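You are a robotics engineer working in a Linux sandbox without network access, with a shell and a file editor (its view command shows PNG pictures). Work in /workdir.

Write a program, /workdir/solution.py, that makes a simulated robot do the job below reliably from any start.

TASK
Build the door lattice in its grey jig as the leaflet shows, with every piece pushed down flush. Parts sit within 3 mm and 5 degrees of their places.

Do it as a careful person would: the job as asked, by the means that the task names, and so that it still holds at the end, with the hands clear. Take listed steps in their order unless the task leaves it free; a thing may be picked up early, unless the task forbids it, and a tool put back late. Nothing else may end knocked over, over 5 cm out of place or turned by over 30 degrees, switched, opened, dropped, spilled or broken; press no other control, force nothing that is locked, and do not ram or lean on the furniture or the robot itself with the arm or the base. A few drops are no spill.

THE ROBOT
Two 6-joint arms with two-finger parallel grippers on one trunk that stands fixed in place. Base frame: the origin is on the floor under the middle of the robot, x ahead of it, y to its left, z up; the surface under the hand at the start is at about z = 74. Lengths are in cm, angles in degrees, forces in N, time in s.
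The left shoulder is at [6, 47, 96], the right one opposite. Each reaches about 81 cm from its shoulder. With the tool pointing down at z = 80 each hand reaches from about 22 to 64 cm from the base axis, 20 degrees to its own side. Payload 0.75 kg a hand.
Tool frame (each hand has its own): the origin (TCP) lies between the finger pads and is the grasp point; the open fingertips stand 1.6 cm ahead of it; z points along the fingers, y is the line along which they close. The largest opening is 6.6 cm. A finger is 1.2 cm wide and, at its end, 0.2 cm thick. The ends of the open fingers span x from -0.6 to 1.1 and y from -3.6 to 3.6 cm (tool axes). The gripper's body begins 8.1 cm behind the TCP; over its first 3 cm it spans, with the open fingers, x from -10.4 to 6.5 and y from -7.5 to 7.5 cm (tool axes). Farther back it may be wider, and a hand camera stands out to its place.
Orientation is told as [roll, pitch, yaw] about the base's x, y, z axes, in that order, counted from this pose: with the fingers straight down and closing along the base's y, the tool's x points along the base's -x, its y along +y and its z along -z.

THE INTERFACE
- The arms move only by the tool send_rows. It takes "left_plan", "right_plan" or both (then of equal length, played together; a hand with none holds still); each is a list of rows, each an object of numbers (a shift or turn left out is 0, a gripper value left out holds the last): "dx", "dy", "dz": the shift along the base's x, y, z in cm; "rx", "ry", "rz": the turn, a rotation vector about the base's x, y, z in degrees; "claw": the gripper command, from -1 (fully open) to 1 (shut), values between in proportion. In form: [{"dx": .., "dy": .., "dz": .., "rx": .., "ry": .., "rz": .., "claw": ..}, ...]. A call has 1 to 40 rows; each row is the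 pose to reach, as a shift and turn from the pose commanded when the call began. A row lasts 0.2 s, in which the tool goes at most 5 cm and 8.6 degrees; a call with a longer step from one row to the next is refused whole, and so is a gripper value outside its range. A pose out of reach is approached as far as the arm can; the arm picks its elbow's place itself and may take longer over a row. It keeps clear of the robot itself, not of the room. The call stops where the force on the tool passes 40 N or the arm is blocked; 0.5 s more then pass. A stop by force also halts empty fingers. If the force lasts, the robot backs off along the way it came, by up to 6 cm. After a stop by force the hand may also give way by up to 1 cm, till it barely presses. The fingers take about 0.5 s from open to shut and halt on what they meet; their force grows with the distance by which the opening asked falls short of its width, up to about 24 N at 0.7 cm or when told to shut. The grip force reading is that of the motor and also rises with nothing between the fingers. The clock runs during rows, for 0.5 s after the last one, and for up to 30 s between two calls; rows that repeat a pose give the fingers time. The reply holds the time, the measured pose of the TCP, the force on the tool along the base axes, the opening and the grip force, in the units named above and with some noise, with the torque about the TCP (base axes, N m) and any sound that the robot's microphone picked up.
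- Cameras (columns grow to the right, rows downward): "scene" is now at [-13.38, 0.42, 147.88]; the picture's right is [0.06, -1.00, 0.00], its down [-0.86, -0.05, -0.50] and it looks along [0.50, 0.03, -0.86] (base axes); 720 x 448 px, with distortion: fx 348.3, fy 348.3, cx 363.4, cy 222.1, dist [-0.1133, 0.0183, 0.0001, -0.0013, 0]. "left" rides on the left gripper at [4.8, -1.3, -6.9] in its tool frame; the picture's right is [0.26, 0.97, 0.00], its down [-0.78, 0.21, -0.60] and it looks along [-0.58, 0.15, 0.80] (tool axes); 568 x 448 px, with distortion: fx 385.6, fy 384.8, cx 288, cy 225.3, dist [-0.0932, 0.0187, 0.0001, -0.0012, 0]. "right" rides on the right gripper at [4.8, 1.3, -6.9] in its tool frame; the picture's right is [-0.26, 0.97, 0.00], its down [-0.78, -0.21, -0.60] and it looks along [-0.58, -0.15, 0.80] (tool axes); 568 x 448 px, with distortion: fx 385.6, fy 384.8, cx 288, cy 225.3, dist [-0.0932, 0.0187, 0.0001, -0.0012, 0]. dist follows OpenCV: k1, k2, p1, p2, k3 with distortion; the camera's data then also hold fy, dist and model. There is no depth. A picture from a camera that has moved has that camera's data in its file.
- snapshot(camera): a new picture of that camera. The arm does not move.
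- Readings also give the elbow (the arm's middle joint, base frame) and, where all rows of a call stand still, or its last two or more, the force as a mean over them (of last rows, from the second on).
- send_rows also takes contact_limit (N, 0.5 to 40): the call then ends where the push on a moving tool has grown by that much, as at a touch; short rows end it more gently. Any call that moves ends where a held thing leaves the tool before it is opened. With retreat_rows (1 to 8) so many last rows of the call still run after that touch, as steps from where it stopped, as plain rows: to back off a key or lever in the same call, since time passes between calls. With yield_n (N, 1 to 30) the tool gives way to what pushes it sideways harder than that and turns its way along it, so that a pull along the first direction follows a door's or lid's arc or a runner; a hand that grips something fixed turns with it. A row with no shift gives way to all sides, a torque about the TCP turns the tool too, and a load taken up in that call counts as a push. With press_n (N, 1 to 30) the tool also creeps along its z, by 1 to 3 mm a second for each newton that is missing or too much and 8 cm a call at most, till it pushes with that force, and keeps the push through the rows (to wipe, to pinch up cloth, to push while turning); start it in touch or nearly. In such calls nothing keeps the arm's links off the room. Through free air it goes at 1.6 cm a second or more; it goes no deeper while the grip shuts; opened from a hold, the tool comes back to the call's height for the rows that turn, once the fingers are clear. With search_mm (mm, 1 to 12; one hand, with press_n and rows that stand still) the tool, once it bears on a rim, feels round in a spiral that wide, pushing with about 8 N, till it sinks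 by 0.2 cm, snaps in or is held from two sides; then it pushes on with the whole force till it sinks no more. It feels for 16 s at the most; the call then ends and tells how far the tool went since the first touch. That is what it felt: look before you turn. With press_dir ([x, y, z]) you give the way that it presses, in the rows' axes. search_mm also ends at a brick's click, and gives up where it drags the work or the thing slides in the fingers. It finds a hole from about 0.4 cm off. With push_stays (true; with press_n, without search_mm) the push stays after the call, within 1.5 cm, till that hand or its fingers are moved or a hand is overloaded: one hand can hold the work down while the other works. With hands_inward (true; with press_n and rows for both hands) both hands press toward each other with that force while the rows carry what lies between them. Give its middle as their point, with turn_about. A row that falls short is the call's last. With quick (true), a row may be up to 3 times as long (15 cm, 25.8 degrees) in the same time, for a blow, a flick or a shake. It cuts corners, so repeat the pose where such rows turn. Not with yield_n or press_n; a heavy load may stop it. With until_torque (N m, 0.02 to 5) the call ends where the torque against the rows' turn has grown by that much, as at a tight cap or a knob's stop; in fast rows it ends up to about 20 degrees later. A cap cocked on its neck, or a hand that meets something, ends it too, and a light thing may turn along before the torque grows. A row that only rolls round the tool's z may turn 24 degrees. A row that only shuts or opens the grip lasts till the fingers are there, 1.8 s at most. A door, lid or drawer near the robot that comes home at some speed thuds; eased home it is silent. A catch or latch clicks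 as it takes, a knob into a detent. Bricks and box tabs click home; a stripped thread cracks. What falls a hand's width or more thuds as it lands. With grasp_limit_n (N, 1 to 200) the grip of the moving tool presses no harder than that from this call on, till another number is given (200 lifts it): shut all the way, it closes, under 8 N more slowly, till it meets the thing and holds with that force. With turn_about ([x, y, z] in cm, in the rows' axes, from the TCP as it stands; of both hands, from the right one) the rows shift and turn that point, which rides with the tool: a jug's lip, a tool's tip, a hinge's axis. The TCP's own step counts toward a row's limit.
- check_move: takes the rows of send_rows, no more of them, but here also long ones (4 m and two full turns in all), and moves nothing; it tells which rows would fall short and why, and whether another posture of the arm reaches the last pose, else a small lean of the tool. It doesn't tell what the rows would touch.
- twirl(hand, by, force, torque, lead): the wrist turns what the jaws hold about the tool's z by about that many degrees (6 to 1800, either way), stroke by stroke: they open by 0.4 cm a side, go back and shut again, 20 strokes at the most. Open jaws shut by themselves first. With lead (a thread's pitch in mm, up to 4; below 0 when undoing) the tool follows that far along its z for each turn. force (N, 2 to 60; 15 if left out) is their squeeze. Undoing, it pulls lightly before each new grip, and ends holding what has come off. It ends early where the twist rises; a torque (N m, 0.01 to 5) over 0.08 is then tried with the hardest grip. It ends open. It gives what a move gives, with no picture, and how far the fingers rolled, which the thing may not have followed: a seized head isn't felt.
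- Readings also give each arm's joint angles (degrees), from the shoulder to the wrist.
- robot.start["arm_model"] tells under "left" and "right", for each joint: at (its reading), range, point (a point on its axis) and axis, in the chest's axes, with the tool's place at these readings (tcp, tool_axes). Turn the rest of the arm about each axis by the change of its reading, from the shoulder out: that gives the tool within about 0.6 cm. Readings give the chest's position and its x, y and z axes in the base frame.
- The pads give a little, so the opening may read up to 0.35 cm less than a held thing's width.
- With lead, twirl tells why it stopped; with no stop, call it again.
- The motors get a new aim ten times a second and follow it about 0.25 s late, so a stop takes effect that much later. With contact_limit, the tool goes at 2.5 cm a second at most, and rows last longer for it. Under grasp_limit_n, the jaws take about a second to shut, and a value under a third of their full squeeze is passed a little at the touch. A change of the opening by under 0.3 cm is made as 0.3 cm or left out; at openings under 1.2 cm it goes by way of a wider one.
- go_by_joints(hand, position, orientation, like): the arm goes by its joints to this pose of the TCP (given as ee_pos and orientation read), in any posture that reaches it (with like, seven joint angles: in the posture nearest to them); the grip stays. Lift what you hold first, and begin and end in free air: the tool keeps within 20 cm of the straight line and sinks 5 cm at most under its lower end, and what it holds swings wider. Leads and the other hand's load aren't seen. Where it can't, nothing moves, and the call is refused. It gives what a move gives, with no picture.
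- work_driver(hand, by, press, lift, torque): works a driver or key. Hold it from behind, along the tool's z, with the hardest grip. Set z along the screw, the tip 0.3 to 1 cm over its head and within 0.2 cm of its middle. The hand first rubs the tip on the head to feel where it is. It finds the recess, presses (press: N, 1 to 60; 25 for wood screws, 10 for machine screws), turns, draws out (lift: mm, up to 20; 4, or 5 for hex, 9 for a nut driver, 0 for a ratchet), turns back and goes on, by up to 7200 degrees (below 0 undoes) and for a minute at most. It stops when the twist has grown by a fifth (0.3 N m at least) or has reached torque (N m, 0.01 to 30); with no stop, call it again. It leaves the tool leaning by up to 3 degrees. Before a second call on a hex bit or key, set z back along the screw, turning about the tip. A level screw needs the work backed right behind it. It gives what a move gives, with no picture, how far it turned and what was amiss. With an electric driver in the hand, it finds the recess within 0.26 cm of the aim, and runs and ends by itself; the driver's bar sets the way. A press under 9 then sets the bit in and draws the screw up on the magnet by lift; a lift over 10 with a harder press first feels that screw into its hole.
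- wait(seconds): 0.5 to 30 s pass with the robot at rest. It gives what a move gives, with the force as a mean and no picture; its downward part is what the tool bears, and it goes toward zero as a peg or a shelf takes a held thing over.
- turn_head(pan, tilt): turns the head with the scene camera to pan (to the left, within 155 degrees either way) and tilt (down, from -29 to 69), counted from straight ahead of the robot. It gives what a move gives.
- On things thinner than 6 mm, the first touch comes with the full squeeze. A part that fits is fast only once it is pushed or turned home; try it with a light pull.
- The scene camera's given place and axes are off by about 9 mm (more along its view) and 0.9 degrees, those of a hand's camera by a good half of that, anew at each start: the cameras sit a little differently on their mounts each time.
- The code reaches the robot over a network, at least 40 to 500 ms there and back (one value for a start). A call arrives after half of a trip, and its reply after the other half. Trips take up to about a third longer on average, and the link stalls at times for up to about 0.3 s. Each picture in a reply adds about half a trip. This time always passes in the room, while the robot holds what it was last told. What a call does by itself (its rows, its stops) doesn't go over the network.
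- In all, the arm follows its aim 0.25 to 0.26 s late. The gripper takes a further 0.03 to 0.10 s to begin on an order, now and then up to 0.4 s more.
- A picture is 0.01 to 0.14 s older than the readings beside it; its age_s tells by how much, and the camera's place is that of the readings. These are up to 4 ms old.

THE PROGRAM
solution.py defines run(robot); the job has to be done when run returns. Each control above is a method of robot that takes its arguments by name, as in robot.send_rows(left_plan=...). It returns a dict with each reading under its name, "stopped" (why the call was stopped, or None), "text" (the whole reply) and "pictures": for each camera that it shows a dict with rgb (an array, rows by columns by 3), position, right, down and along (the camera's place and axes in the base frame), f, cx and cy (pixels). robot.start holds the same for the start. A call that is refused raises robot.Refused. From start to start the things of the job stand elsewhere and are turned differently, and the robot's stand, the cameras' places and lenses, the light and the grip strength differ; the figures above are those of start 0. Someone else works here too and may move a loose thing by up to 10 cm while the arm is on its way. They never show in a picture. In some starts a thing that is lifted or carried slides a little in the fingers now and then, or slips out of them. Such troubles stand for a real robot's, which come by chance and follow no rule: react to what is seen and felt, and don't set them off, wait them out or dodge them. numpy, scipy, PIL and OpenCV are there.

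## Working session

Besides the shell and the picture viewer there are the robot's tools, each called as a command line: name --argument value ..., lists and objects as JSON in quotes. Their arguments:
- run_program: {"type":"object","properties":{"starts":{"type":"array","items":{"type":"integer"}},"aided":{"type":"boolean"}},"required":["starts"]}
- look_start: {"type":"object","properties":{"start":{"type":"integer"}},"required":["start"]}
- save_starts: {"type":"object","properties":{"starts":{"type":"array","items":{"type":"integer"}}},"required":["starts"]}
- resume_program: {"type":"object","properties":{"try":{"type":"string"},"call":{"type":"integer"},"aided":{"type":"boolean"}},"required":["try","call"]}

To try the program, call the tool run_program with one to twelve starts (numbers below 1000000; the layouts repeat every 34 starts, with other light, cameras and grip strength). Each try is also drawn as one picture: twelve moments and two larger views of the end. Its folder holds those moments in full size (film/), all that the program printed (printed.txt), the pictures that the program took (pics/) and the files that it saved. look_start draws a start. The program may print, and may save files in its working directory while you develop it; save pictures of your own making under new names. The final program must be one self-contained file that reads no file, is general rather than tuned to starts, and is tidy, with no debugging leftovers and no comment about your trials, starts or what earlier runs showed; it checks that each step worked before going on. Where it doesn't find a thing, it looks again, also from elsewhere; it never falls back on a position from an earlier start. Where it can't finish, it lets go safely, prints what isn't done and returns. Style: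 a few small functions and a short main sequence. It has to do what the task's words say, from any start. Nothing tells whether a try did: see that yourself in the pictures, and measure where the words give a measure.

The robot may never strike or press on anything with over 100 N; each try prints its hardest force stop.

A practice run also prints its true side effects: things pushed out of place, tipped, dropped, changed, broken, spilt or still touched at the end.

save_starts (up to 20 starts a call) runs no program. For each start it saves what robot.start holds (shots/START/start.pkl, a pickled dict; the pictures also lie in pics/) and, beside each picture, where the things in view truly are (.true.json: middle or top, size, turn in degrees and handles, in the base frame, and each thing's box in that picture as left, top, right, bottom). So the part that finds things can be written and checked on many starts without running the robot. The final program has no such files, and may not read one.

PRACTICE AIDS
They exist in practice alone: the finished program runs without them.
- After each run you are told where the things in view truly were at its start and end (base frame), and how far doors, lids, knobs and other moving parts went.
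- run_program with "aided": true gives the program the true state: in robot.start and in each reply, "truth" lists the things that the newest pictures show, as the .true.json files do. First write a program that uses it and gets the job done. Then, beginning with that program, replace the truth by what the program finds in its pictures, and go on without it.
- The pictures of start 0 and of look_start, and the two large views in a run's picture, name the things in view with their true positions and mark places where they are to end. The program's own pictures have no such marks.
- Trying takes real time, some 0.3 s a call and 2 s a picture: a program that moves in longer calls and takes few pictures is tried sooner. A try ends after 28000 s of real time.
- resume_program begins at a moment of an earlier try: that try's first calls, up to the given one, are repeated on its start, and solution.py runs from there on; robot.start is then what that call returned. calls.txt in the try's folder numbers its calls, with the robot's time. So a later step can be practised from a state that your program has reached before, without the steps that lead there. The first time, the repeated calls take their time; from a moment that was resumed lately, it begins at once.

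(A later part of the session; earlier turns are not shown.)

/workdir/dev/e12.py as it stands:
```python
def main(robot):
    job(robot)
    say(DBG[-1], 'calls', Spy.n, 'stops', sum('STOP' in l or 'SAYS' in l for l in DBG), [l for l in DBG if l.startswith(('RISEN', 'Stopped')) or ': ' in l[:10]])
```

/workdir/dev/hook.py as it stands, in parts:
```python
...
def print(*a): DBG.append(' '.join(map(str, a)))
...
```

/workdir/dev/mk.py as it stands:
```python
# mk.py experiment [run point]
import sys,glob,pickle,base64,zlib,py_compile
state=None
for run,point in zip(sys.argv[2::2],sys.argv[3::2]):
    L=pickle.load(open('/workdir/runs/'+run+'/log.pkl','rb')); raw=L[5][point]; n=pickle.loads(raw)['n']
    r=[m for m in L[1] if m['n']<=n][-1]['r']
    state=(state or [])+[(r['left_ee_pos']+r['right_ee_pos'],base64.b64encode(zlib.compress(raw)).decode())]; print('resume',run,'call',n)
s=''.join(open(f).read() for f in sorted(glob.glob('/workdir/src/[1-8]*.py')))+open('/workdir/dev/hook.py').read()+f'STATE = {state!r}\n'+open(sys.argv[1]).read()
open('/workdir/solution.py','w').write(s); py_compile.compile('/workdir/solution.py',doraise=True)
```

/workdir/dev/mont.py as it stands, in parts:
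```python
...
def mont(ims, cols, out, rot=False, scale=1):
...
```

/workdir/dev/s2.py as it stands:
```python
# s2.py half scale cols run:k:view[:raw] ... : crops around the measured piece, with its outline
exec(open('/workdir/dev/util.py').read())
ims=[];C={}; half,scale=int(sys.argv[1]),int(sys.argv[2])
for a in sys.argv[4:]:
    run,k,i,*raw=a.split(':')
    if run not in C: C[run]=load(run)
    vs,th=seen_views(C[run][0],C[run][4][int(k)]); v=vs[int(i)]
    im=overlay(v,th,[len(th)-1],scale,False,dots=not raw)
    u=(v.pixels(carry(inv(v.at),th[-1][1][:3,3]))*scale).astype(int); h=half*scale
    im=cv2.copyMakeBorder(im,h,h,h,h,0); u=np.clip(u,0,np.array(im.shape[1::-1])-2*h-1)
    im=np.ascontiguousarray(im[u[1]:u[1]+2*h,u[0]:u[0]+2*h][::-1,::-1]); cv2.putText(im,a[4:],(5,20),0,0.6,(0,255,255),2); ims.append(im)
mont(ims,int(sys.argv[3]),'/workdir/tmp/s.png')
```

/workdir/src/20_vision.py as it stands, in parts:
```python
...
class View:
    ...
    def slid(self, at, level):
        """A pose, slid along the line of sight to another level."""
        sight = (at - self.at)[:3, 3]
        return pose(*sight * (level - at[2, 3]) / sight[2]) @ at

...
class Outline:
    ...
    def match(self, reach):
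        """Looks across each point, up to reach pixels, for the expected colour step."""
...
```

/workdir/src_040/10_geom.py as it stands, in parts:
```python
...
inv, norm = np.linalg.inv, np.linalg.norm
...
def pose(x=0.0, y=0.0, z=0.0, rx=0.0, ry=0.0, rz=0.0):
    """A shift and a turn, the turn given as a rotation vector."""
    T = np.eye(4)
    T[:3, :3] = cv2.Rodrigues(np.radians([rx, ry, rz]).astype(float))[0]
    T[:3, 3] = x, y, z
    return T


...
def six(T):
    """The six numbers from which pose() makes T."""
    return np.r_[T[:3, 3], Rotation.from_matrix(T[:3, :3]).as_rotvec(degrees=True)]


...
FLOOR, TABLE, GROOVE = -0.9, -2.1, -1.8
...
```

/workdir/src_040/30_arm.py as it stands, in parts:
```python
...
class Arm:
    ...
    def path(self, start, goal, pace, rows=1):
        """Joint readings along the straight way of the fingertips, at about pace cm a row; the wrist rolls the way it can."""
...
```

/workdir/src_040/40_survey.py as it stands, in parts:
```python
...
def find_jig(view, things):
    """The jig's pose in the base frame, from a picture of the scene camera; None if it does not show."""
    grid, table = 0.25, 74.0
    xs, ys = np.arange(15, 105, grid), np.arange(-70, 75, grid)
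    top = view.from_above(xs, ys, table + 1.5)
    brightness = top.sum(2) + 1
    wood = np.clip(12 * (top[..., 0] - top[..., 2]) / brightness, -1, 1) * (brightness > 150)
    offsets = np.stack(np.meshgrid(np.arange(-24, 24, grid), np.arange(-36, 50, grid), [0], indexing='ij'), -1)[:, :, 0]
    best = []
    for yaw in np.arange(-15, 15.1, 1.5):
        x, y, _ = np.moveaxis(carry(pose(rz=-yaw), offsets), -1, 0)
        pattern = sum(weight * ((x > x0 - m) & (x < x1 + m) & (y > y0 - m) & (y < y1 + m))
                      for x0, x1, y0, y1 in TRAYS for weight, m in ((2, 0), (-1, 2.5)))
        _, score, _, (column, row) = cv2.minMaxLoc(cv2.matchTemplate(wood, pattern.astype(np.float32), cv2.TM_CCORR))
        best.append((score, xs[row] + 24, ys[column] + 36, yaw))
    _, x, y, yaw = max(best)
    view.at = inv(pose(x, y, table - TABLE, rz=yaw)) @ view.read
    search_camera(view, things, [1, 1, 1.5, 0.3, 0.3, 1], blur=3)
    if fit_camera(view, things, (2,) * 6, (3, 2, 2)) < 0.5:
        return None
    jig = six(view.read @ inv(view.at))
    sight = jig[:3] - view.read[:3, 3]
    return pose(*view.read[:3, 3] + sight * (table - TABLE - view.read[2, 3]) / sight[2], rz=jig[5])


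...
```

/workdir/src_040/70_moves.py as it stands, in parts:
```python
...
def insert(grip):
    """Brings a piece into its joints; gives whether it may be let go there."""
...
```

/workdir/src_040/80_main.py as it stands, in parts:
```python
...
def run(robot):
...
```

```bash
cd /workdir && python3 - <<'EOF'
p='src/40_survey.py'; s=open(p).read()
old="""    jig = six(view.read @ inv(view.at))
    sight = jig[:3] - view.read[:3, 3]
    return pose(*view.read[:3, 3] + sight * (table - TABLE - view.read[2, 3]) / sight[2], rz=jig[5])
"""
new="""    jig, view.at = six(view.read @ inv(view.at)), view.read
    return view.slid(pose(*jig[:3], rz=jig[5]), table - TABLE)
"""
assert old in s; open(p,'w').write(s.replace(old,new))
EOF
sed -i 's/        r = risen_pieces(b); say(.RISEN., \[p.name for p in r\])/        push_risen(b, b.pieces)/' dev/e14.py && grep -n risen dev/e14.py; python3 dev/mk.py dev/e12.py && cat dev/mock.py | head -60 && timeout 500 python3 dev/mock.py "{}" | tail -5
```

```text
26:        push_risen(b, b.pieces)
# a crude stand-in for the robot, to shake out errors in the code: mock.py [drop call] [drop mode]
import sys,pickle,time,os
os.chdir('/workdir/tmp'); QUIET=('      ','    look')
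exec(compile(open('/workdir/solution.py').read(),'solution.py','exec'))
def print(*a):
    s=' '.join(map(str,a))
    if not s.startswith(QUIET): say(s[:170])
L=pickle.load(open('/workdir/runs/013_start0/log.pkl','rb')); ST=L[3]; SCENE=[l for l in L[0] if l['cam']=='scene'][0]['pic']; del L
JIG=pose(56.3,-3,76.1); rng=np.random.default_rng(1)
EVENTS=eval(sys.argv[1]) if len(sys.argv)>1 else {}
class Robot:
    class Refused(Exception): pass
    def __init__(s):
        s.start=ST; s.a={k:Arm(s,k) for k in ('left','right')}; s.P=kit(); s.held={}; s.lifts=0; s.timer=None
        for a in s.a.values(): a.jig=JIG; a.cmd=a.read_tool(a.q); a.want=6.6
        for p,(x,y,r) in zip(s.P[16:],((19.5,-30,10),(3.8,-34.8,30),(-6.2,-36.9,50),(-20,-29,70))): p.at=pose(x,y,-1.3,rz=r)
        if STATE:
            for p,d in zip(s.P,pickle.loads(zlib.decompress(base64.b64decode(STATE)))['pieces']):
                if not d.get('lost'): p.at=d['at']
        for p in s.P[:EVENTS.get('skip',0)]: p.at=p.place
    def reply(s,stopped=None):
        r=dict(stopped=stopped,text='')
        for k,a in s.a.items():
            T=a.read_tool(a.q); r[k+'_ee_pos']=T[:3,3].tolist(); r[k+'_orientation']=Rotation.from_matrix((T@DOWN)[:3,:3]).as_euler('xyz',degrees=True).tolist()
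            r[k+'_grip_width']=a.opening; r[k+'_joint angles']=[0]*7
        return r
    def follow(s,a):
        aim=joint_angles(pose(*-a.shoulder)@a.cmd); d,f=droop_and_friction(a.q); before=a.tip(); a.q=np.clip(a.q,aim+d-f,aim+d+f)
        if a.side in s.held: p,H=s.held[a.side]; p.at=a.tool()@H
        elif a.want<0.1 or abs(a.want-4.2)<.01:
            for p in s.P:
                t=carry(inv(p.at)@a.tool(),TIP+[.48*(a.tool()[2,2]>-.99),0,0])
                if t[2]<0.8 and before[2]>p.at[2,3]+0.3 and abs(t[0])<p.length/2 and abs(t[1])<p.width/2+.3 and p.has_entered(): p.at=p.place
    def land(s,p):
        st,h=p.misfit()
        if st<0.35: p.at=raised(p.place,0 if p.is_bar and p.laps_up else 1.1); return
        x,y=p.at[:2,3]; ground=0.7 if max(abs(x),abs(y))<13 else -1.4 if any(a<x<b and c<y<d for a,b,c,d in TRAYS) else TABLE
        yaw=heading(p.at[:2,0]); roll=90*np.round(heading((p.at[2,2],p.at[2,1]))/90)
        p.at=pose(x,y,ground+(p.width if roll%180 else HEIGHT)/2,rz=yaw)@pose(rx=roll)
    def claw(s,a,want):
        a.want=want
        if a.side in s.held:
            if want>a.opening+0.2:
                p=s.held.pop(a.side)[0]; a.opening=want
                if not any(q is p for q,_ in s.held.values()): s.land(p)
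            return
        for p in s.P if want<0.1 and a.opening>0.3 else ():
            pts=np.c_[np.linspace(-a.opening/2,a.opening/2,133)]*[0,1,0]+[.34,0,1.2]; loc=carry(inv(p.at)@a.tool(),pts)
            ins=np.any([(loc@n.T-o<=0).all(1) for n,o in p.shape.planes],0)
            if ins.any():
                y=pts[ins,1]; H=pose(y=-(y.max()+y.min())/2)@inv(a.tool())@p.at; a.opening=np.ptp(y)-0.05; s.held[a.side]=p,H; s.lifts+=1
                s.timer=EVENTS.get(s.lifts) and [12,EVENTS[s.lifts]]; return
        a.opening=want
    def send_rows(s,left_plan=None,right_plan=None,**kw):
        for k,plan in (('left',left_plan),('right',right_plan)):
            a=s.a[k]; c0=a.cmd; last=c0; assert plan is None or 0<len(plan)<=40
            for row in plan or ():
                a.cmd=changed(c0,np.array([row.get(n,0) for n in ROW_KEYS])); d=change(last,a.cmd); last=a.cmd
                assert norm(d[:3])<=5 and norm(d[3:])<=8.6,d
                s.follow(a)
ring 1 right (0, 0, 0, -90, 44) [ 6.6  0.  -0.1] 4.7
    measure ring 1 1.0 [ 0.   -0.   -0.   -0.03  0.01 -0.  ] [ 6.61 -0.01  1.5  -0.03  0.   44.99]
    sight ring 1 1.0 [ 0.    0.   -0.   -0.   -0.01  0.01] [  6.6   -0.01   2.99  -0.03  -0.07 135.01]
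    sight ring 1 1.0 [ 0.   -0.   -0.   -0.03  0.07  0.01] [  6.61  -0.01   0.95   0.05   0.05 135.  ]
    measure ring 1 1.0 [-0.   -0.02  1.6   0.05  0.01 -0.05] [ 6.61 -0.02  1.5   0.04  0.03 44.95]
Traceback (most recent call last):
  File "/workdir/dev/mock.py", line 97, in <module>
    build(b); b.clear()
    ~~~~~^^^
  File "solution.py", line 1587, in build
  File "solution.py", line 1581, in install
Trouble: ring 1 does not go in
```

run_program --starts '[36,38,40,41,50,51,52,53]'

```text
start 36: the program ran to its end; ended at 2899 s after 1346 calls; force stops 0; side effects: none; picture: runs/041_start36/film.png
truly, at the start (base frame, cm): 
truly, at the end (base frame, cm): frame bar middle [66.5, -3.0, 76.0], turned -90.0 degrees; lattice strip middle [59.6, -3.0, 76.0], turned -90.0 degrees; lattice strip middle [53.0, -3.0, 76.0], turned -90.0 degrees; frame bar middle [46.1, -3.0, 76.0], turned -90.0 degrees; frame bar middle [56.3, 7.2, 76.0], turned 0.0 degrees; lattice strip middle [56.3, 0.3, 76.0], turned 0.0 degrees; lattice strip middle [56.3, -6.3, 76.1], turned -180.0 degrees; frame bar middle [56.3, -13.2, 76.0], turned -180.0 degrees; diagonal brace middle [62.9, 3.6, 76.0], turned 45.0 degrees; diagonal brace middle [62.9, 3.6, 76.0], turned 135.0 degrees; diagonal brace middle [62.9, -9.7, 76.0], turned -44.0 degrees; diagonal brace middle [62.9, -9.6, 76.0], turned 45.0 degrees; diagonal brace middle [49.7, 3.6, 76.0], turned 135.0 degrees; diagonal brace middle [49.7, 3.6, 76.0], turned 46.0 degrees; diagonal brace middle [49.7, -9.6, 76.0], turned 45.0 degrees; diagonal brace middle [49.7, -9.6, 76.0], turned -45.0 degrees
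All pieces sit flush in the jig. calls 1346 stops 0 ['bar 1: bar 1 is not in the fingers']

start 38: the program ran to its end; ended at 2179 s after 1299 calls; force stops 0; side effects: none; picture: runs/041_start38/film.png
truly, at the start (base frame, cm): 
truly, at the end (base frame, cm): frame bar middle [66.5, -3.0, 76.0], turned -90.0 degrees; lattice strip middle [59.6, -3.0, 76.0], turned -90.0 degrees; lattice strip middle [53.0, -3.0, 76.0], turned -90.0 degrees; frame bar middle [46.1, -3.0, 76.0], turned -90.0 degrees; frame bar middle [56.3, 7.2, 76.0], turned 0.0 degrees; lattice strip middle [56.3, 0.3, 76.0], turned 0.0 degrees; lattice strip middle [56.3, -6.3, 76.0], turned 180.0 degrees; frame bar middle [56.3, -13.2, 76.0], turned 180.0 degrees; diagonal brace middle [62.8, 3.6, 76.0], turned 45.0 degrees; diagonal brace middle [62.8, 3.6, 76.0], turned 135.0 degrees; diagonal brace middle [62.8, -9.6, 76.0], turned -45.0 degrees; diagonal brace middle [62.8, -9.6, 76.0], turned 45.0 degrees; diagonal brace middle [49.7, 3.6, 76.0], turned 134.0 degrees; diagonal brace middle [49.7, 3.6, 76.0], turned 45.0 degrees; diagonal brace middle [49.7, -9.6, 76.0], turned 45.0 degrees; diagonal brace middle [49.7, -9.6, 76.0], turned -45.0 degrees
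All pieces sit flush in the jig. calls 1299 stops 0 []

start 40: the program ran to its end; ended at 2504 s after 1372 calls; force stops 0; side effects: none; picture: runs/041_start40/film.png
truly, at the start (base frame, cm): 
truly, at the end (base frame, cm): frame bar middle [66.5, -3.0, 76.0], turned -90.0 degrees; lattice strip middle [59.6, -3.0, 76.0], turned -90.0 degrees; lattice strip middle [53.0, -3.0, 76.0], turned -90.0 degrees; frame bar middle [46.1, -3.0, 76.0], turned -90.0 degrees; frame bar middle [56.3, 7.2, 76.1], turned 0.0 degrees; lattice strip middle [56.3, 0.3, 76.0], turned 0.0 degrees; lattice strip middle [56.3, -6.3, 76.0], turned 180.0 degrees; frame bar middle [56.3, -13.2, 76.0], turned 180.0 degrees; diagonal brace middle [62.9, 3.6, 76.0], turned 46.0 degrees; diagonal brace middle [62.9, 3.6, 76.0], turned 135.0 degrees; diagonal brace middle [62.9, -9.6, 76.0], turned -45.0 degrees; diagonal brace middle [62.9, -9.6, 76.0], turned 45.0 degrees; diagonal brace middle [49.7, 3.6, 76.0], turned 135.0 degrees; diagonal brace middle [49.7, 3.6, 76.1], turned 46.0 degrees; diagonal brace middle [49.8, -9.6, 76.0], turned 45.0 degrees; diagonal brace middle [49.8, -9.6, 76.0], turned -45.0 degrees
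All pieces sit flush in the jig. calls 1372 stops 0 []

start 41: the program ran to its end; ended at 2582 s after 1365 calls; force stops 0; side effects: none; picture: runs/041_start41/film.png
truly, at the start (base frame, cm): 
truly, at the end (base frame, cm): frame bar middle [66.5, -3.0, 76.0], turned -90.0 degrees; lattice strip middle [59.6, -3.0, 76.0], turned -90.0 degrees; lattice strip middle [53.0, -3.0, 76.0], turned -90.0 degrees; frame bar middle [46.1, -3.0, 76.0], turned -90.0 degrees; frame bar middle [56.3, 7.2, 76.0], turned 0.0 degrees; lattice strip middle [56.3, 0.3, 76.0], turned 0.0 degrees; lattice strip middle [56.3, -6.3, 76.0], turned 180.0 degrees; frame bar middle [56.3, -13.2, 76.0], turned 180.0 degrees; diagonal brace middle [62.9, 3.6, 76.0], turned 45.0 degrees; diagonal brace middle [62.8, 3.6, 76.0], turned 134.0 degrees; diagonal brace middle [62.9, -9.6, 76.0], turned -45.0 degrees; diagonal brace middle [62.9, -9.6, 76.0], turned 45.0 degrees; diagonal brace middle [49.7, 3.6, 76.0], turned 135.0 degrees; diagonal brace middle [49.7, 3.6, 76.0], turned 45.0 degrees; diagonal brace middle [49.7, -9.6, 76.0], turned 45.0 degrees; diagonal brace middle [49.7, -9.6, 76.0], turned -45.0 degrees
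All pieces sit flush in the jig. calls 1365 stops 0 []

start 50: the program ran to its end; ended at 2662 s after 1480 calls; force stops 1, the hardest at 40 N; side effects: none; picture: runs/041_start50/film.png
truly, at the start (base frame, cm): 
truly, at the end (base frame, cm): frame bar middle [66.5, -2.9, 76.0], turned -90.0 degrees; lattice strip middle [59.6, -3.0, 76.0], turned -90.0 degrees; lattice strip middle [53.0, -3.0, 76.0], turned -90.0 degrees; frame bar middle [46.1, -3.0, 76.0], turned -90.0 degrees; frame bar middle [56.3, 7.2, 76.1], turned 0.0 degrees; lattice strip middle [56.3, 0.3, 76.0], turned 0.0 degrees; lattice strip middle [56.3, -6.3, 76.0], turned -180.0 degrees; frame bar middle [56.3, -13.2, 76.0], turned -180.0 degrees; diagonal brace middle [62.9, 3.6, 76.0], turned 45.0 degrees; diagonal brace middle [62.9, 3.6, 76.0], turned 135.0 degrees; diagonal brace middle [62.9, -9.6, 76.0], turned -46.0 degrees; diagonal brace middle [62.8, -9.5, 76.0], turned 45.0 degrees; diagonal brace middle [49.7, 3.6, 76.0], turned 135.0 degrees; diagonal brace middle [49.7, 3.6, 76.1], turned 45.0 degrees; diagonal brace middle [49.7, -9.6, 76.0], turned 45.0 degrees; diagonal brace middle [49.7, -9.6, 76.0], turned -45.0 degrees
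All pieces sit flush in the jig. calls 1480 stops 1 []

start 51: the program ran to its end; ended at 2730 s after 1352 calls; force stops 0; side effects: none; picture: runs/041_start51/film.png
truly, at the start (base frame, cm): 
truly, at the end (base frame, cm): frame bar middle [66.5, -3.0, 76.0], turned -90.0 degrees; lattice strip middle [59.6, -3.0, 76.0], turned -90.0 degrees; lattice strip middle [53.0, -3.0, 76.0], turned -90.0 degrees; frame bar middle [46.1, -3.0, 76.0], turned -90.0 degrees; frame bar middle [56.3, 7.2, 76.0], turned 0.0 degrees; lattice strip middle [56.3, 0.3, 76.0], turned 0.0 degrees; lattice strip middle [56.3, -6.3, 76.0], turned 180.0 degrees; frame bar middle [56.3, -13.2, 76.1], turned -180.0 degrees; diagonal brace middle [62.9, 3.6, 76.0], turned 45.0 degrees; diagonal brace middle [62.9, 3.6, 76.0], turned 134.0 degrees; diagonal brace middle [62.9, -9.6, 76.0], turned -45.0 degrees; diagonal brace middle [62.9, -9.6, 76.0], turned 45.0 degrees; diagonal brace middle [49.7, 3.6, 76.0], turned 135.0 degrees; diagonal brace middle [49.7, 3.6, 76.0], turned 45.0 degrees; diagonal brace middle [49.7, -9.6, 76.0], turned 45.0 degrees; diagonal brace middle [49.7, -9.6, 76.0], turned -46.0 degrees
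All pieces sit flush in the jig. calls 1352 stops 1 ['bar 3: the left arm was stopped']

start 52: the program ran to its end; ended at 2813 s after 1392 calls; force stops 0; side effects: none; picture: runs/041_start52/film.png
truly, at the start (base frame, cm): 
truly, at the end (base frame, cm): frame bar middle [66.5, -3.0, 76.0], turned -90.0 degrees; lattice strip middle [59.6, -3.0, 76.0], turned -90.0 degrees; lattice strip middle [53.0, -3.0, 76.0], turned -90.0 degrees; frame bar middle [46.1, -3.0, 76.0], turned -90.0 degrees; frame bar middle [56.3, 7.2, 76.1], turned 0.0 degrees; lattice strip middle [56.3, 0.3, 76.1], turned 0.0 degrees; lattice strip middle [56.3, -6.3, 76.0], turned 180.0 degrees; frame bar middle [56.3, -13.2, 76.0], turned -180.0 degrees; diagonal brace middle [62.8, 3.6, 76.0], turned 45.0 degrees; diagonal brace middle [62.9, 3.6, 76.0], turned 135.0 degrees; diagonal brace middle [62.8, -9.6, 76.0], turned -45.0 degrees; diagonal brace middle [62.8, -9.6, 76.0], turned 45.0 degrees; diagonal brace middle [49.7, 3.6, 76.0], turned 135.0 degrees; diagonal brace middle [49.7, 3.6, 76.1], turned 45.0 degrees; diagonal brace middle [49.7, -9.6, 76.1], turned 45.0 degrees; diagonal brace middle [49.7, -9.6, 76.1], turned -45.0 degrees
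All pieces sit flush in the jig. calls 1392 stops 0 []

start 53: the program ran to its end; ended at 2612 s after 1400 calls; force stops 0; side effects: none; picture: runs/041_start53/film.png
truly, at the start (base frame, cm): 
truly, at the end (base frame, cm): frame bar middle [66.5, -3.0, 76.0], turned -90.0 degrees; lattice strip middle [59.6, -3.0, 76.0], turned -90.0 degrees; lattice strip middle [53.0, -3.0, 76.0], turned -90.0 degrees; frame bar middle [46.1, -3.0, 76.0], turned -90.0 degrees; frame bar middle [56.3, 7.2, 76.0], turned 0.0 degrees; lattice strip middle [56.3, 0.3, 76.0], turned 0.0 degrees; lattice strip middle [56.3, -6.3, 76.0], turned 180.0 degrees; frame bar middle [56.3, -13.2, 76.0], turned -180.0 degrees; diagonal brace middle [62.9, 3.6, 76.0], turned 45.0 degrees; diagonal brace middle [62.9, 3.6, 76.0], turned 135.0 degrees; diagonal brace middle [62.9, -9.6, 76.0], turned -45.0 degrees; diagonal brace middle [62.9, -9.6, 76.0], turned 45.0 degrees; diagonal brace middle [49.7, 3.6, 76.0], turned 135.0 degrees; diagonal brace middle [49.7, 3.6, 76.0], turned 45.0 degrees; diagonal brace middle [49.7, -9.6, 76.0], turned 45.0 degrees; diagonal brace middle [49.7, -9.6, 76.0], turned -45.0 degrees
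All pieces sit flush in the jig. calls 1400 stops 0 ['bar 8: bar 8 is not in the fingers']
```

```bash
cd /workdir; ls runs/041_start36/film; for s in 36 50 51 53; do echo == $s; grep -n "STOP\|SAYS" runs/041_start$s/dbg.txt | cut -c1-220; done; python3 dev/k3.py 041_start36 'bar 1'; python3 dev/k3.py 041_start51 'bar 3'; python3 dev/k3.py 041_start53 'bar 8'; for s in 36 38 40 41 50 51 52 53; do echo $s $(for p in "bar "{1..8} "strip "{1..8} "ring "{1..4}; do grep -c "^$p \(left\|right\)" runs/041_start$s/dbg.txt; done) '| pushes' $(for p in "bar "{1..8} "strip "{1..8} "ring "{1..4}; do grep -c "^   push $p " runs/041_start$s/dbg.txt; done); done
```

```text
00_0s.png
01_70s.png
02_124s.png
03_257s.png
04_499s.png
05_759s.png
06_935s.png
07_1280s.png
08_1750s.png
09_2268s.png
10_2516s.png
11_2899s.png
== 36
== 50
34:   STOP 90 stopped in row 6 (right hand): the force on the tool passed its limit at 40 N (the readings are from after the stop); the commanded pose is now the measured one
== 51
79:   STOP 160 stopped in row 3 (left hand): the held thing left the tool; the commanded pose is now the measured one
== 53
== 041_start36 bar 1
left (0, 0, 0, 0, 10) ->-19.,0. c18.7: M0 0.98(-0.5,17.5,-1.01 y-0 p-0 r0) g1.12 S1 0.74(-19.3,0.1,2.90 y-90 p-1 r1)
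right (0, 11.3, 0.4, 90, 38) ->10.2,0. c14.5: M2 0.99(-18.9,-0.1,-1.31 y-90 p0 r-0) g0.0 T: is not in the fingers M3 0.48(-16.7,1.0,-0.61 y-91 p1 r5) k0.98 k0.99 M4 0.98(-16.1,7.8,-1.32 y90 p0 r2)
right (0, 11.3, 0.3, 90, 41) ->10.2,0. c14.6: M5 0.98(-16.1,7.8,-1.32 y90 p0 r2) g0.86 S6 0.79(10.1,-0.4,2.37 y-90 p1 r4) M7 0.96(10.2,0.1,-0.13 y90 p0 r1)
== 041_start51 bar 3
left (0, 6.7, 0.0, 180, 20) ->-3.3,0. c3.5: M10 0.98(-0.5,24.3,-1.00 y-0 p-0 r0) g0.51 !!STOP 160 stopped in row 3 (left hand): the held thing left the tool; the commanded pose is now the measured on T:e left arm was stopped M11 0.98(-0.8,24.3,-0.81 y-180 p1 r-1)
left (0, 8.0, 0.0, 180, 20) ->-3.3,0. c3.6: M12 0.98(-0.8,24.3,-0.81 y-180 p1 r-1) g0.51 S13 0.73(-3.5,-0.2,3.03 y90 p-0 r0) M14 1.0(-3.3,-0.0,-0.12 y90 p0 r0)
== 041_start53 bar 8
left (0, 0, 0, 180, 10) ->-19.,0. c5.3: M41 0.89(-0.5,41.8,-1.00 y-0 p-0 r0) g1.12 S42 0.85(-18.9,-0.2,3.07 y90 p-1 r-1)
right (0, 0, 0, 0, 10) ->0.,-10.2 c1.3: M43 0.98(-19.0,0.1,-1.31 y90 p-0 r0) g0.0 T: is not in the fingers M44 0.55(-17.1,-0.9,0.24 y91 p1 r5) k0.96 k0.99 M45 0.97(-15.3,4.7,-1.32 y90 p-0 r2)
right (0, 0, 0, 180, 10) ->0.,-10.2 c1.4: M46 0.95(-15.3,4.7,-1.33 y90 p-0 r2) g1.12 S47 0.6(-0.0,-10.2,2.99 y180 p-0 r0) M48 0.98(0.1,-10.2,0.50 y-0 p0 r-1) P M49 0.99(0.1,-10.2,-0.09 y-0 p0 r-1)
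36 3 2 1 1 1 1 2 2 1 1 2 1 2 1 1 1 1 1 1 1 | pushes 0 0 0 0 4 1 1 1 1 1 3 1 5 1 1 1 0 0 0 1
38 2 2 1 1 1 1 2 2 1 1 2 1 3 1 1 1 1 1 1 1 | pushes 0 0 0 0 8 1 1 1 3 2 1 1 1 1 1 1 0 0 0 0
40 2 2 1 1 1 1 2 2 2 1 2 1 7 1 1 1 1 1 1 1 | pushes 0 0 0 0 4 1 2 1 1 1 2 2 1 4 1 1 0 0 0 0
41 2 2 1 1 1 1 2 2 1 1 2 1 2 1 1 1 1 1 1 2 | pushes 0 0 0 0 6 1 1 1 2 5 1 2 1 1 1 1 0 0 1 0
50 3 2 1 2 1 1 2 2 1 1 2 1 2 1 1 1 1 1 1 1 | pushes 0 0 0 0 11 1 1 1 1 3 2 1 2 1 1 1 0 1 0 0
51 2 2 2 1 1 1 2 2 1 1 2 1 2 1 1 2 1 1 1 1 | pushes 0 0 0 0 6 1 1 1 2 1 1 1 1 1 1 2 0 0 0 0
52 2 2 1 1 3 1 2 2 1 1 2 1 2 1 1 2 1 1 1 2 | pushes 0 0 0 0 4 1 1 1 1 1 1 2 1 1 3 1 0 0 0 0
53 2 2 1 1 1 1 2 3 1 1 2 1 2 1 1 1 1 1 1 1 | pushes 0 0 0 0 12 1 1 1 2 3 1 1 1 1 1 1 0 2 0 0
```

View /workdir/runs/041_start36/film.png

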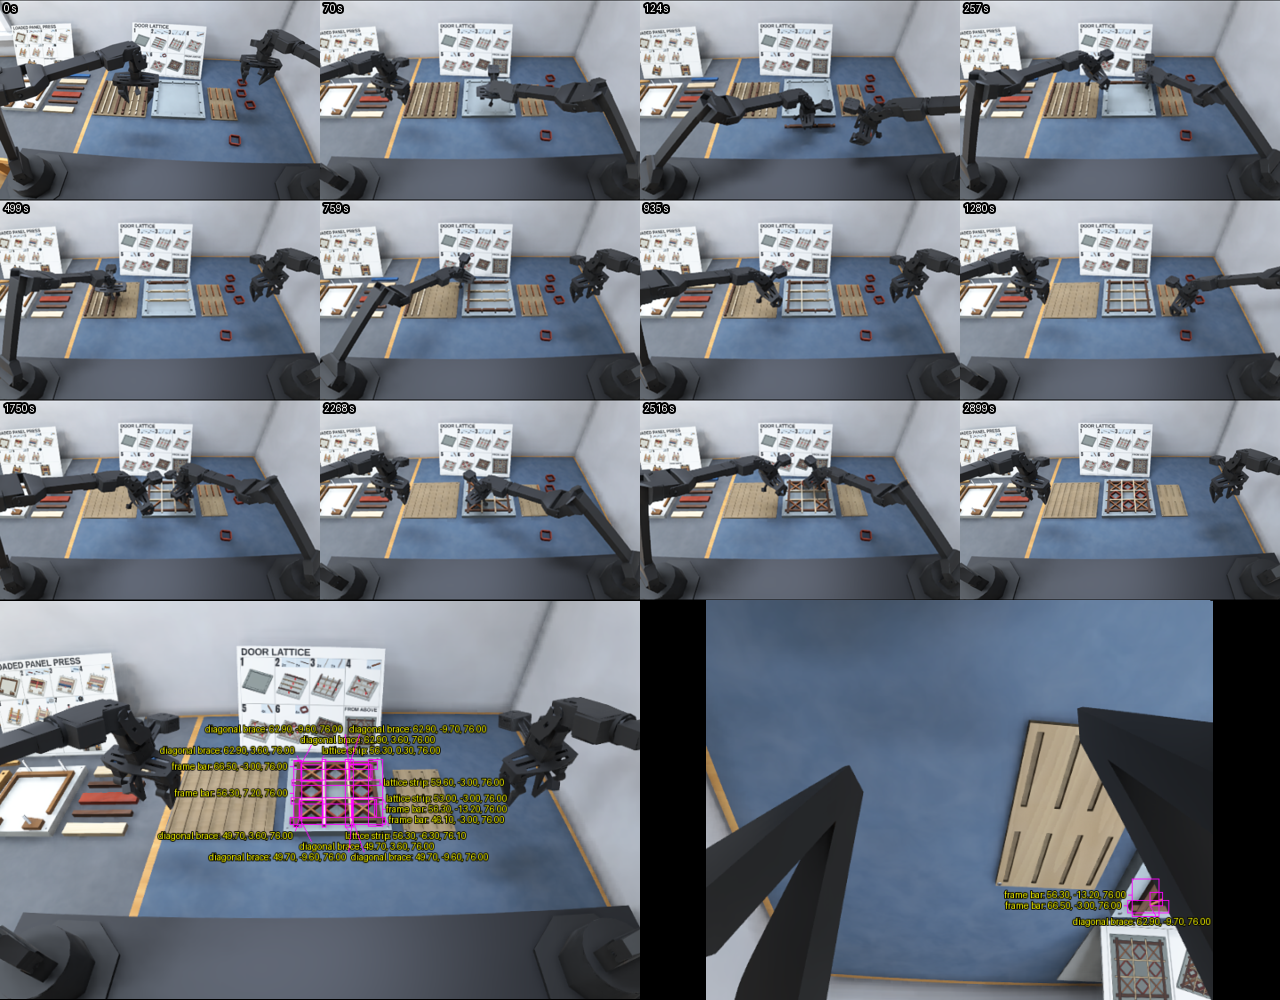

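```bash
cd /workdir && cat > dev/ends.py <<'EOF'
# ends.py run... : last hand pictures of runs
import sys,glob,cv2,numpy as np
sys.path.insert(0,'/workdir/dev')
from mont import mont
ims=[]
for r in sys.argv[2:]:
    fs=sorted(glob.glob(f'/workdir/runs/{r}/pics/*.png'),key=lambda s:int(s.split('/')[-1].split('_')[0]))
    im=cv2.imread(fs[-1])[::-1,::-1].copy(); cv2.putText(im,r,(5,22),0,0.7,(0,255,255),2); ims.append(im)
mont(ims,int(sys.argv[1]),'/workdir/tmp/s.png')
EOF
python3 dev/ends.py 4 041_start{36,38,40,41,50,51,52,53}; python3 dev/k3.py 041_start40 'strip 5'; python3 dev/k3.py 041_start52 'bar 5'; python3 dev/k3.py 041_start38 'strip 5'; python3 dev/k3.py 041_start50 'bar 1';  python3 dev/k3.py 041_start50 'bar 4'; sed -n 15,45p runs/041_start50/dbg.txt | cut -c1-170
```

```text
== 041_start40 strip 5
right (0, 0.0, 0.0, 180, 10) ->-20.,0. c8.3: M70 0.62(4.3,-17.6,-1.00 y0 p-0 r-0) M71 0.95(4.3,-17.6,-1.01 y0 p0 r-2)
right (0, 0.0, 0.0, 0, 10) ->-20.,0. c8.3: M72 0.68(4.3,-17.6,-1.01 y-0 p0 r178)
right (180, -1.4, 0.0, 0, 10) ->-19.,0. c2.2: M73 0.69(4.3,-17.6,-1.01 y-0 p0 r178) M74 0.96(4.3,-17.6,-1.01 y0 p0 r-2)
right (0, 0.0, 0.0, 0, 10) ->-20.,0. c8.6: M75 0.64(4.3,-17.6,-1.01 y0 p0 r178)
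right (180, -2.7, 0.0, 0, 0) ->-19.,0. c2.4: M76 0.65(4.3,-17.6,-1.01 y-0 p0 r178) M77 0.98(4.3,-17.6,-1.01 y0 p0 r-2)
right (0, 0.0, 0.0, 180, 10) ->-20.,0. c8.6: M78 0.72(4.3,-17.6,-1.01 y-0 p0 r-2) g0.44 S79 0.89(-20.0,0.0,2.90 y-90 p-0 r0) M80 0.92(10.2,0.0,-0.10 y90 p0 r-0) M81 1.0(3.3,-0.0,-0.08 y90 p0 r-3) M82 1.0(-3.3,-0.0,-0.05 y90 p0 r-4) M83 0.99(-10.2,0.0,-0.05 y90 p-0 r4) M84 0.95(0.0,10.2,-0.06 y-0 p0 r-0) M85 1.0(-0.0,3.3,-0.06 y0 p-0 r0) M86 1.0(-0.0,-3.3,-0.06 y-0 p-0 r-1) M87 0.98(0.0,-10.2,-0.11 y-0 p-0 r-1) M88 0.97(6.6,6.6,-0.03 y45 p0 r-1) M89 1.0(6.6,-6.6,-0.05 y-45 p0 r2) M90 0.98(-6.6,6.6,-0.02 y135 p1 r-1)
left (0, 2.7, 0.0, 180, 30) ->6.6,6.6 c4.0: M92 0.98(-19.9,0.2,-1.30 y-90 p0 r0) g0.4 S93 0.88(6.6,6.7,2.40 y135 p1 r0) S94 0.87(6.7,6.6,1.23 y135 p-0 r-0) M95 0.98(6.7,6.6,1.22 y135 p-1 r-4) P M96 1.0(6.6,6.6,-0.10 y135 p0 r-3)
== 041_start52 bar 5
left (0, 0, 0, 180, 20) ->0.,10.2 c2.1: M16 0.96(-0.5,31.6,-1.01 y-0 p0 r0) g1.11 S17 0.91(-0.4,10.1,2.77 y180 p-1 r0) M18 0.91(0.1,10.2,1.18 y-0 p0 r0) P M19 0.9(-0.0,10.3,1.02 y-0 p0 r-3)
left (0, 1.5, 0.0, 180, 20) ->0.,10.2 c2.2: M20 0.84(0.0,10.3,1.02 y-0 p0 r-3) g1.11 S21 0.87(-0.1,10.2,3.05 y180 p0 r-1) M22 0.86(0.0,10.3,1.00 y-0 p0 r1) P M23 0.92(-0.0,10.3,0.91 y-0 p0 r-1) P M24 0.86(0.1,10.2,1.21 y0 p-7 r-0)
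left (0, 6.7, 0.0, 180, 10) ->0.,10.2 c2.5: M25 0.86(0.1,10.2,1.20 y0 p-7 r-0) g1.11 S26 0.78(-0.2,10.3,2.92 y-180 p1 r-1) M27 0.88(-0.0,10.3,0.85 y-0 p-1 r1) P M28 0.99(-0.0,10.2,-0.01 y-0 p0 r-2) M29 0.98(10.2,0.0,-0.11 y90 p0 r-1) M30 1.0(3.3,0.0,-0.11 y90 p0 r-1) M31 1.0(-3.3,0.0,-0.12 y90 p0 r-0) M32 0.99(-10.2,0.0,-0.10 y90 p-0 r2)
== 041_start38 strip 5
right (0, 0.0, 0.0, 0, 10) ->-20.,0. c8.1: M69 0.61(4.3,-17.6,-1.00 y0 p-0 r0) M70 0.97(4.3,-17.6,-1.01 y0 p0 r-2)
right (0, 0.0, 0.0, 180, 10) ->-20.,0. c8.1: M71 0.58(4.3,-17.6,-1.01 y0 p0 r-2) g0.43 S72 0.89(-20.2,0.2,3.22 y-90 p-1 r0)
left (0, 2.7, 0.0, 180, 30) ->6.6,6.6 c3.9: M73 0.99(-20.1,0.1,-1.30 y-90 p0 r0) g0.38 S74 0.89(6.6,6.8,2.54 y135 p0 r0) S75 0.94(6.6,6.6,1.28 y135 p-1 r-0) M76 0.98(6.6,6.6,1.23 y135 p-1 r-2) P M77 1.0(6.6,6.6,-0.09 y135 p0 r-2)
== 041_start50 bar 1
left (0, 0, 0, 180, 10) ->-19.,0. c18.1: M0 0.98(-0.5,17.5,-1.01 y-0 p-0 r0) g1.1 S1 0.76(-19.2,-0.1,2.95 y90 p0 r-2)
right (0, 11.3, 0.4, 90, 34) ->10.2,0. c13.9: M2 0.97(-19.0,-0.1,-1.32 y90 p-0 r0) g0.84 S3 0.89(10.4,-0.3,2.77 y-90 p0 r3) !!STOP 90 stopped in row 6 (right hand): the force on the tool passed its limit at 40 N (the readings are from a S4 0.87(-19.1,0.1,2.72 y-89 p1 r-3)
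right (0, 11.3, 0.4, 90, 34) ->10.2,0. c14.2: M5 0.98(-19.2,0.0,-1.32 y-91 p0 r-0) g0.84 S6 0.87(10.2,-0.5,2.40 y-90 p1 r3) M7 0.95(10.1,0.0,-0.13 y90 p0 r1)
== 041_start50 bar 4
left (0, 0, 0, 0, 20) ->-10.2,0. c2.1: M16 0.96(-0.5,27.8,-1.01 y0 p-0 r0) g1.08 S17 0.75(-10.4,0.1,3.05 y-90 p-0 r-0) M18 0.91(-10.1,-0.3,0.35 y-90 p2 r-2)
right (0, 0, 0, 0, 10) ->-10.2,0. c1.3: M19 0.88(-10.1,-0.3,0.34 y-90 p2 r-2) g1.1 S20 0.74(-10.2,-0.1,3.03 y90 p-0 r-0) M21 0.97(-10.3,-0.0,-0.11 y90 p0 r2)
      go up=-0.15 -> [-0.06 -0.01  0.1   0.07  0.1   0.01] 0.1
bar 1 right (0, 11.3, 0.4, 90, 34) [10.2  0.  -0.1] 13.9
    look right 0.9 [ 0.01  0.02 -0.03  0.04  0.15  0.11]
    measure bar 1 0.97 [-0.13 -0.03 -0.02  0.04  0.01  0.14] [-18.97  -0.13  -1.32   0.02   0.04  90.14]
      # 2 call 69
      settle [-0.02  0.   -0.07]
      gripped 0.84 [-0.01 -0.1  -0.    0.01 -0.08  0.01]
POINT bar 1 held+ 75
    look left 0.71 [-0.01  0.01 -0.   -0.11 -0.02  0.  ]
    look right 0.85 [-0.05  0.04 -0.04  0.03 -0.01 -0.08]
    sight bar 1 0.89 [-0.13 -0.02  0.13 -0.02 -2.96 -0.02] [ 10.43  -0.27   2.77   2.13  -2.28 -89.97]
      # 3 call 81
      settle [ 0.05 -0.16 -0.28]
      settle [-0.15  0.07 -0.61]
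      settle [ 0.16 -0.06  0.39]
      settle [-0.11  0.06 -0.17]
      go up=1.4 swing=[ 0.   0.7 -0.7  0.4  0. ] tilt=[-0.9 -1.  -1.2 -1.4 -1.4] -> [ 0.32  0.15  0.65  0.11 -3.25 -0.1 ] 1.29
      go along=-0.35 up=1.3 tilt=-1.3 -> [-0.22  0.37  1.83  0.64 -2.98 -0.32] 2.42
      go up=0.3 tilt=-0.3 aside=[ 0.   0.6 -0.6  0. ] swing=[ 0.  -0.6  0.6  0. ] -> [-0.09  0.27  0.19 -0.01 -0.74 -0.34] 0.34
   STOP 90 stopped in row 6 (right hand): the force on the tool passed its limit at 40 N (the readings are from after the stop); the commanded pose is now the measured on
    look left 0.91 [ 0.04  0.07 -0.02 -0.14  0.06 -0.03]
    look right 0.88 [ 0.    0.01 -0.03  0.14  0.11 -0.04]
    sight bar 1 0.87 [-0.09  0.04  0.21  0.15  3.06 -0.86] [-19.14   0.1    2.72  -2.84   1.78 -89.03]
      # 4 call 99
      settle [-0.18 -0.22 -0.17]
      settle [0.15 0.1  0.13]
      settle [-0.06  0.06 -0.  ]
      go up=-0.15 -> [ 0.06  0.14 -0.16  0.01 -0.28 -0.33] -0.11
bar 1 right (0, 11.3, 0.4, 90, 34) [10.2  0.  -0.1] 14.2
    look right 0.9 [ 0.01  0.   -0.04  0.    0.17  0.07]
    measure bar 1 0.98 [-0.01 -0.16 -0.02 -0.06 -0.01 -0.73] [-19.16   0.01  -1.32  -0.05   0.04 -90.73]
```

View /workdir/tmp/s.png

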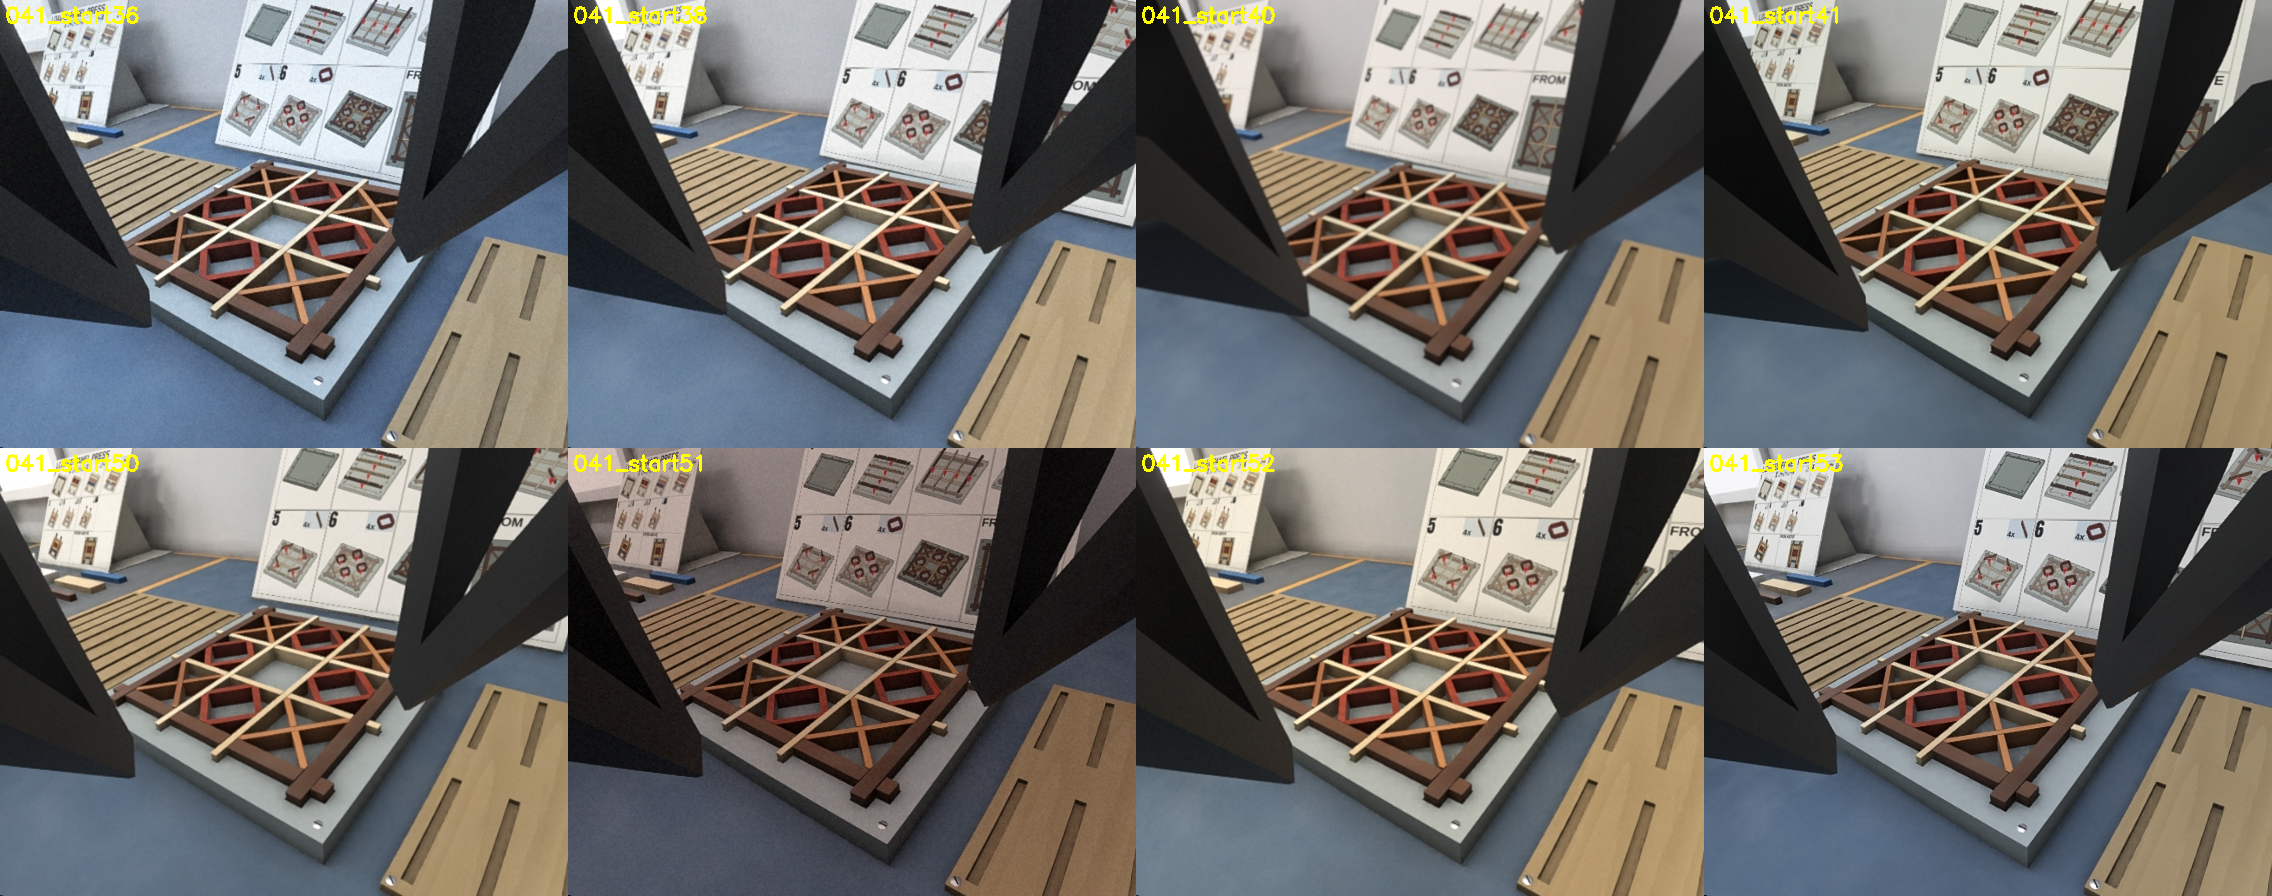

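```bash
cd /workdir && python3 - <<'EOF'
import re,glob,collections
D=collections.defaultdict(list)
for f in sorted(glob.glob('runs/041_*/dbg.txt')):
    L=open(f).read().split('\n'); seen=set()
    for i,l in enumerate(L):
        m=re.match(r'((?:bar|strip|ring) \d) (left|right) \(',l)
        if m and m[1] not in seen:
            seen.add(m[1]); D[m[1]].append(next(x for x in L[i:] if x.startswith('    measure')).split()[3])
for k,v in D.items(): print(k,*v)
EOF
python3 dev/s2.py 110 3 3 041_start40:70:0 041_start40:70:0:raw 041_start40:72:0 041_start38:71:0 041_start38:71:0:raw 041_start40:71:1
```

```text
bar 1 0.98 0.96 0.97 0.98 0.98 0.99 0.99 0.99
bar 2 0.96 0.97 0.97 0.98 0.96 0.98 0.97 0.97
bar 3 0.98 0.99 0.97 0.98 0.98 0.98 0.97 0.97
bar 4 0.98 0.97 0.97 0.98 0.96 0.98 0.98 0.97
bar 5 0.96 0.96 0.95 0.95 0.96 0.96 0.96 0.96
bar 6 0.95 0.95 0.95 0.96 0.93 0.95 0.95 0.93
bar 7 0.96 0.95 0.95 0.96 0.94 0.95 0.95 0.94
bar 8 0.92 0.94 0.92 0.95 0.89 0.96 0.94 0.89
strip 1 0.91 0.95 0.94 0.95 0.94 0.95 0.95 0.92
strip 2 0.94 0.95 0.95 0.96 0.96 0.96 0.95 0.94
strip 3 0.95 0.95 0.93 0.94 0.92 0.94 0.91 0.91
strip 4 0.93 0.92 0.93 0.95 0.95 0.92 0.92 0.95
strip 5 0.76 0.61 0.62 0.78 0.75 0.72 0.73 0.74
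strip 6 0.94 0.96 0.92 0.97 0.94 0.95 0.96 0.92
strip 7 0.95 0.94 0.95 0.95 0.95 0.95 0.94 0.92
strip 8 0.95 0.95 0.95 0.95 0.96 0.95 0.94 0.94
ring 1 0.94 0.99 0.96 0.93 0.98 0.99 1.0 0.99
ring 2 0.98 0.98 0.92 0.93 0.98 0.99 0.9 0.99
ring 3 0.99 0.99 0.97 0.99 0.97 0.97 0.99 1.0
ring 4 1.0 0.94 0.99 1.0 0.98 1.0 0.97 0.99
```

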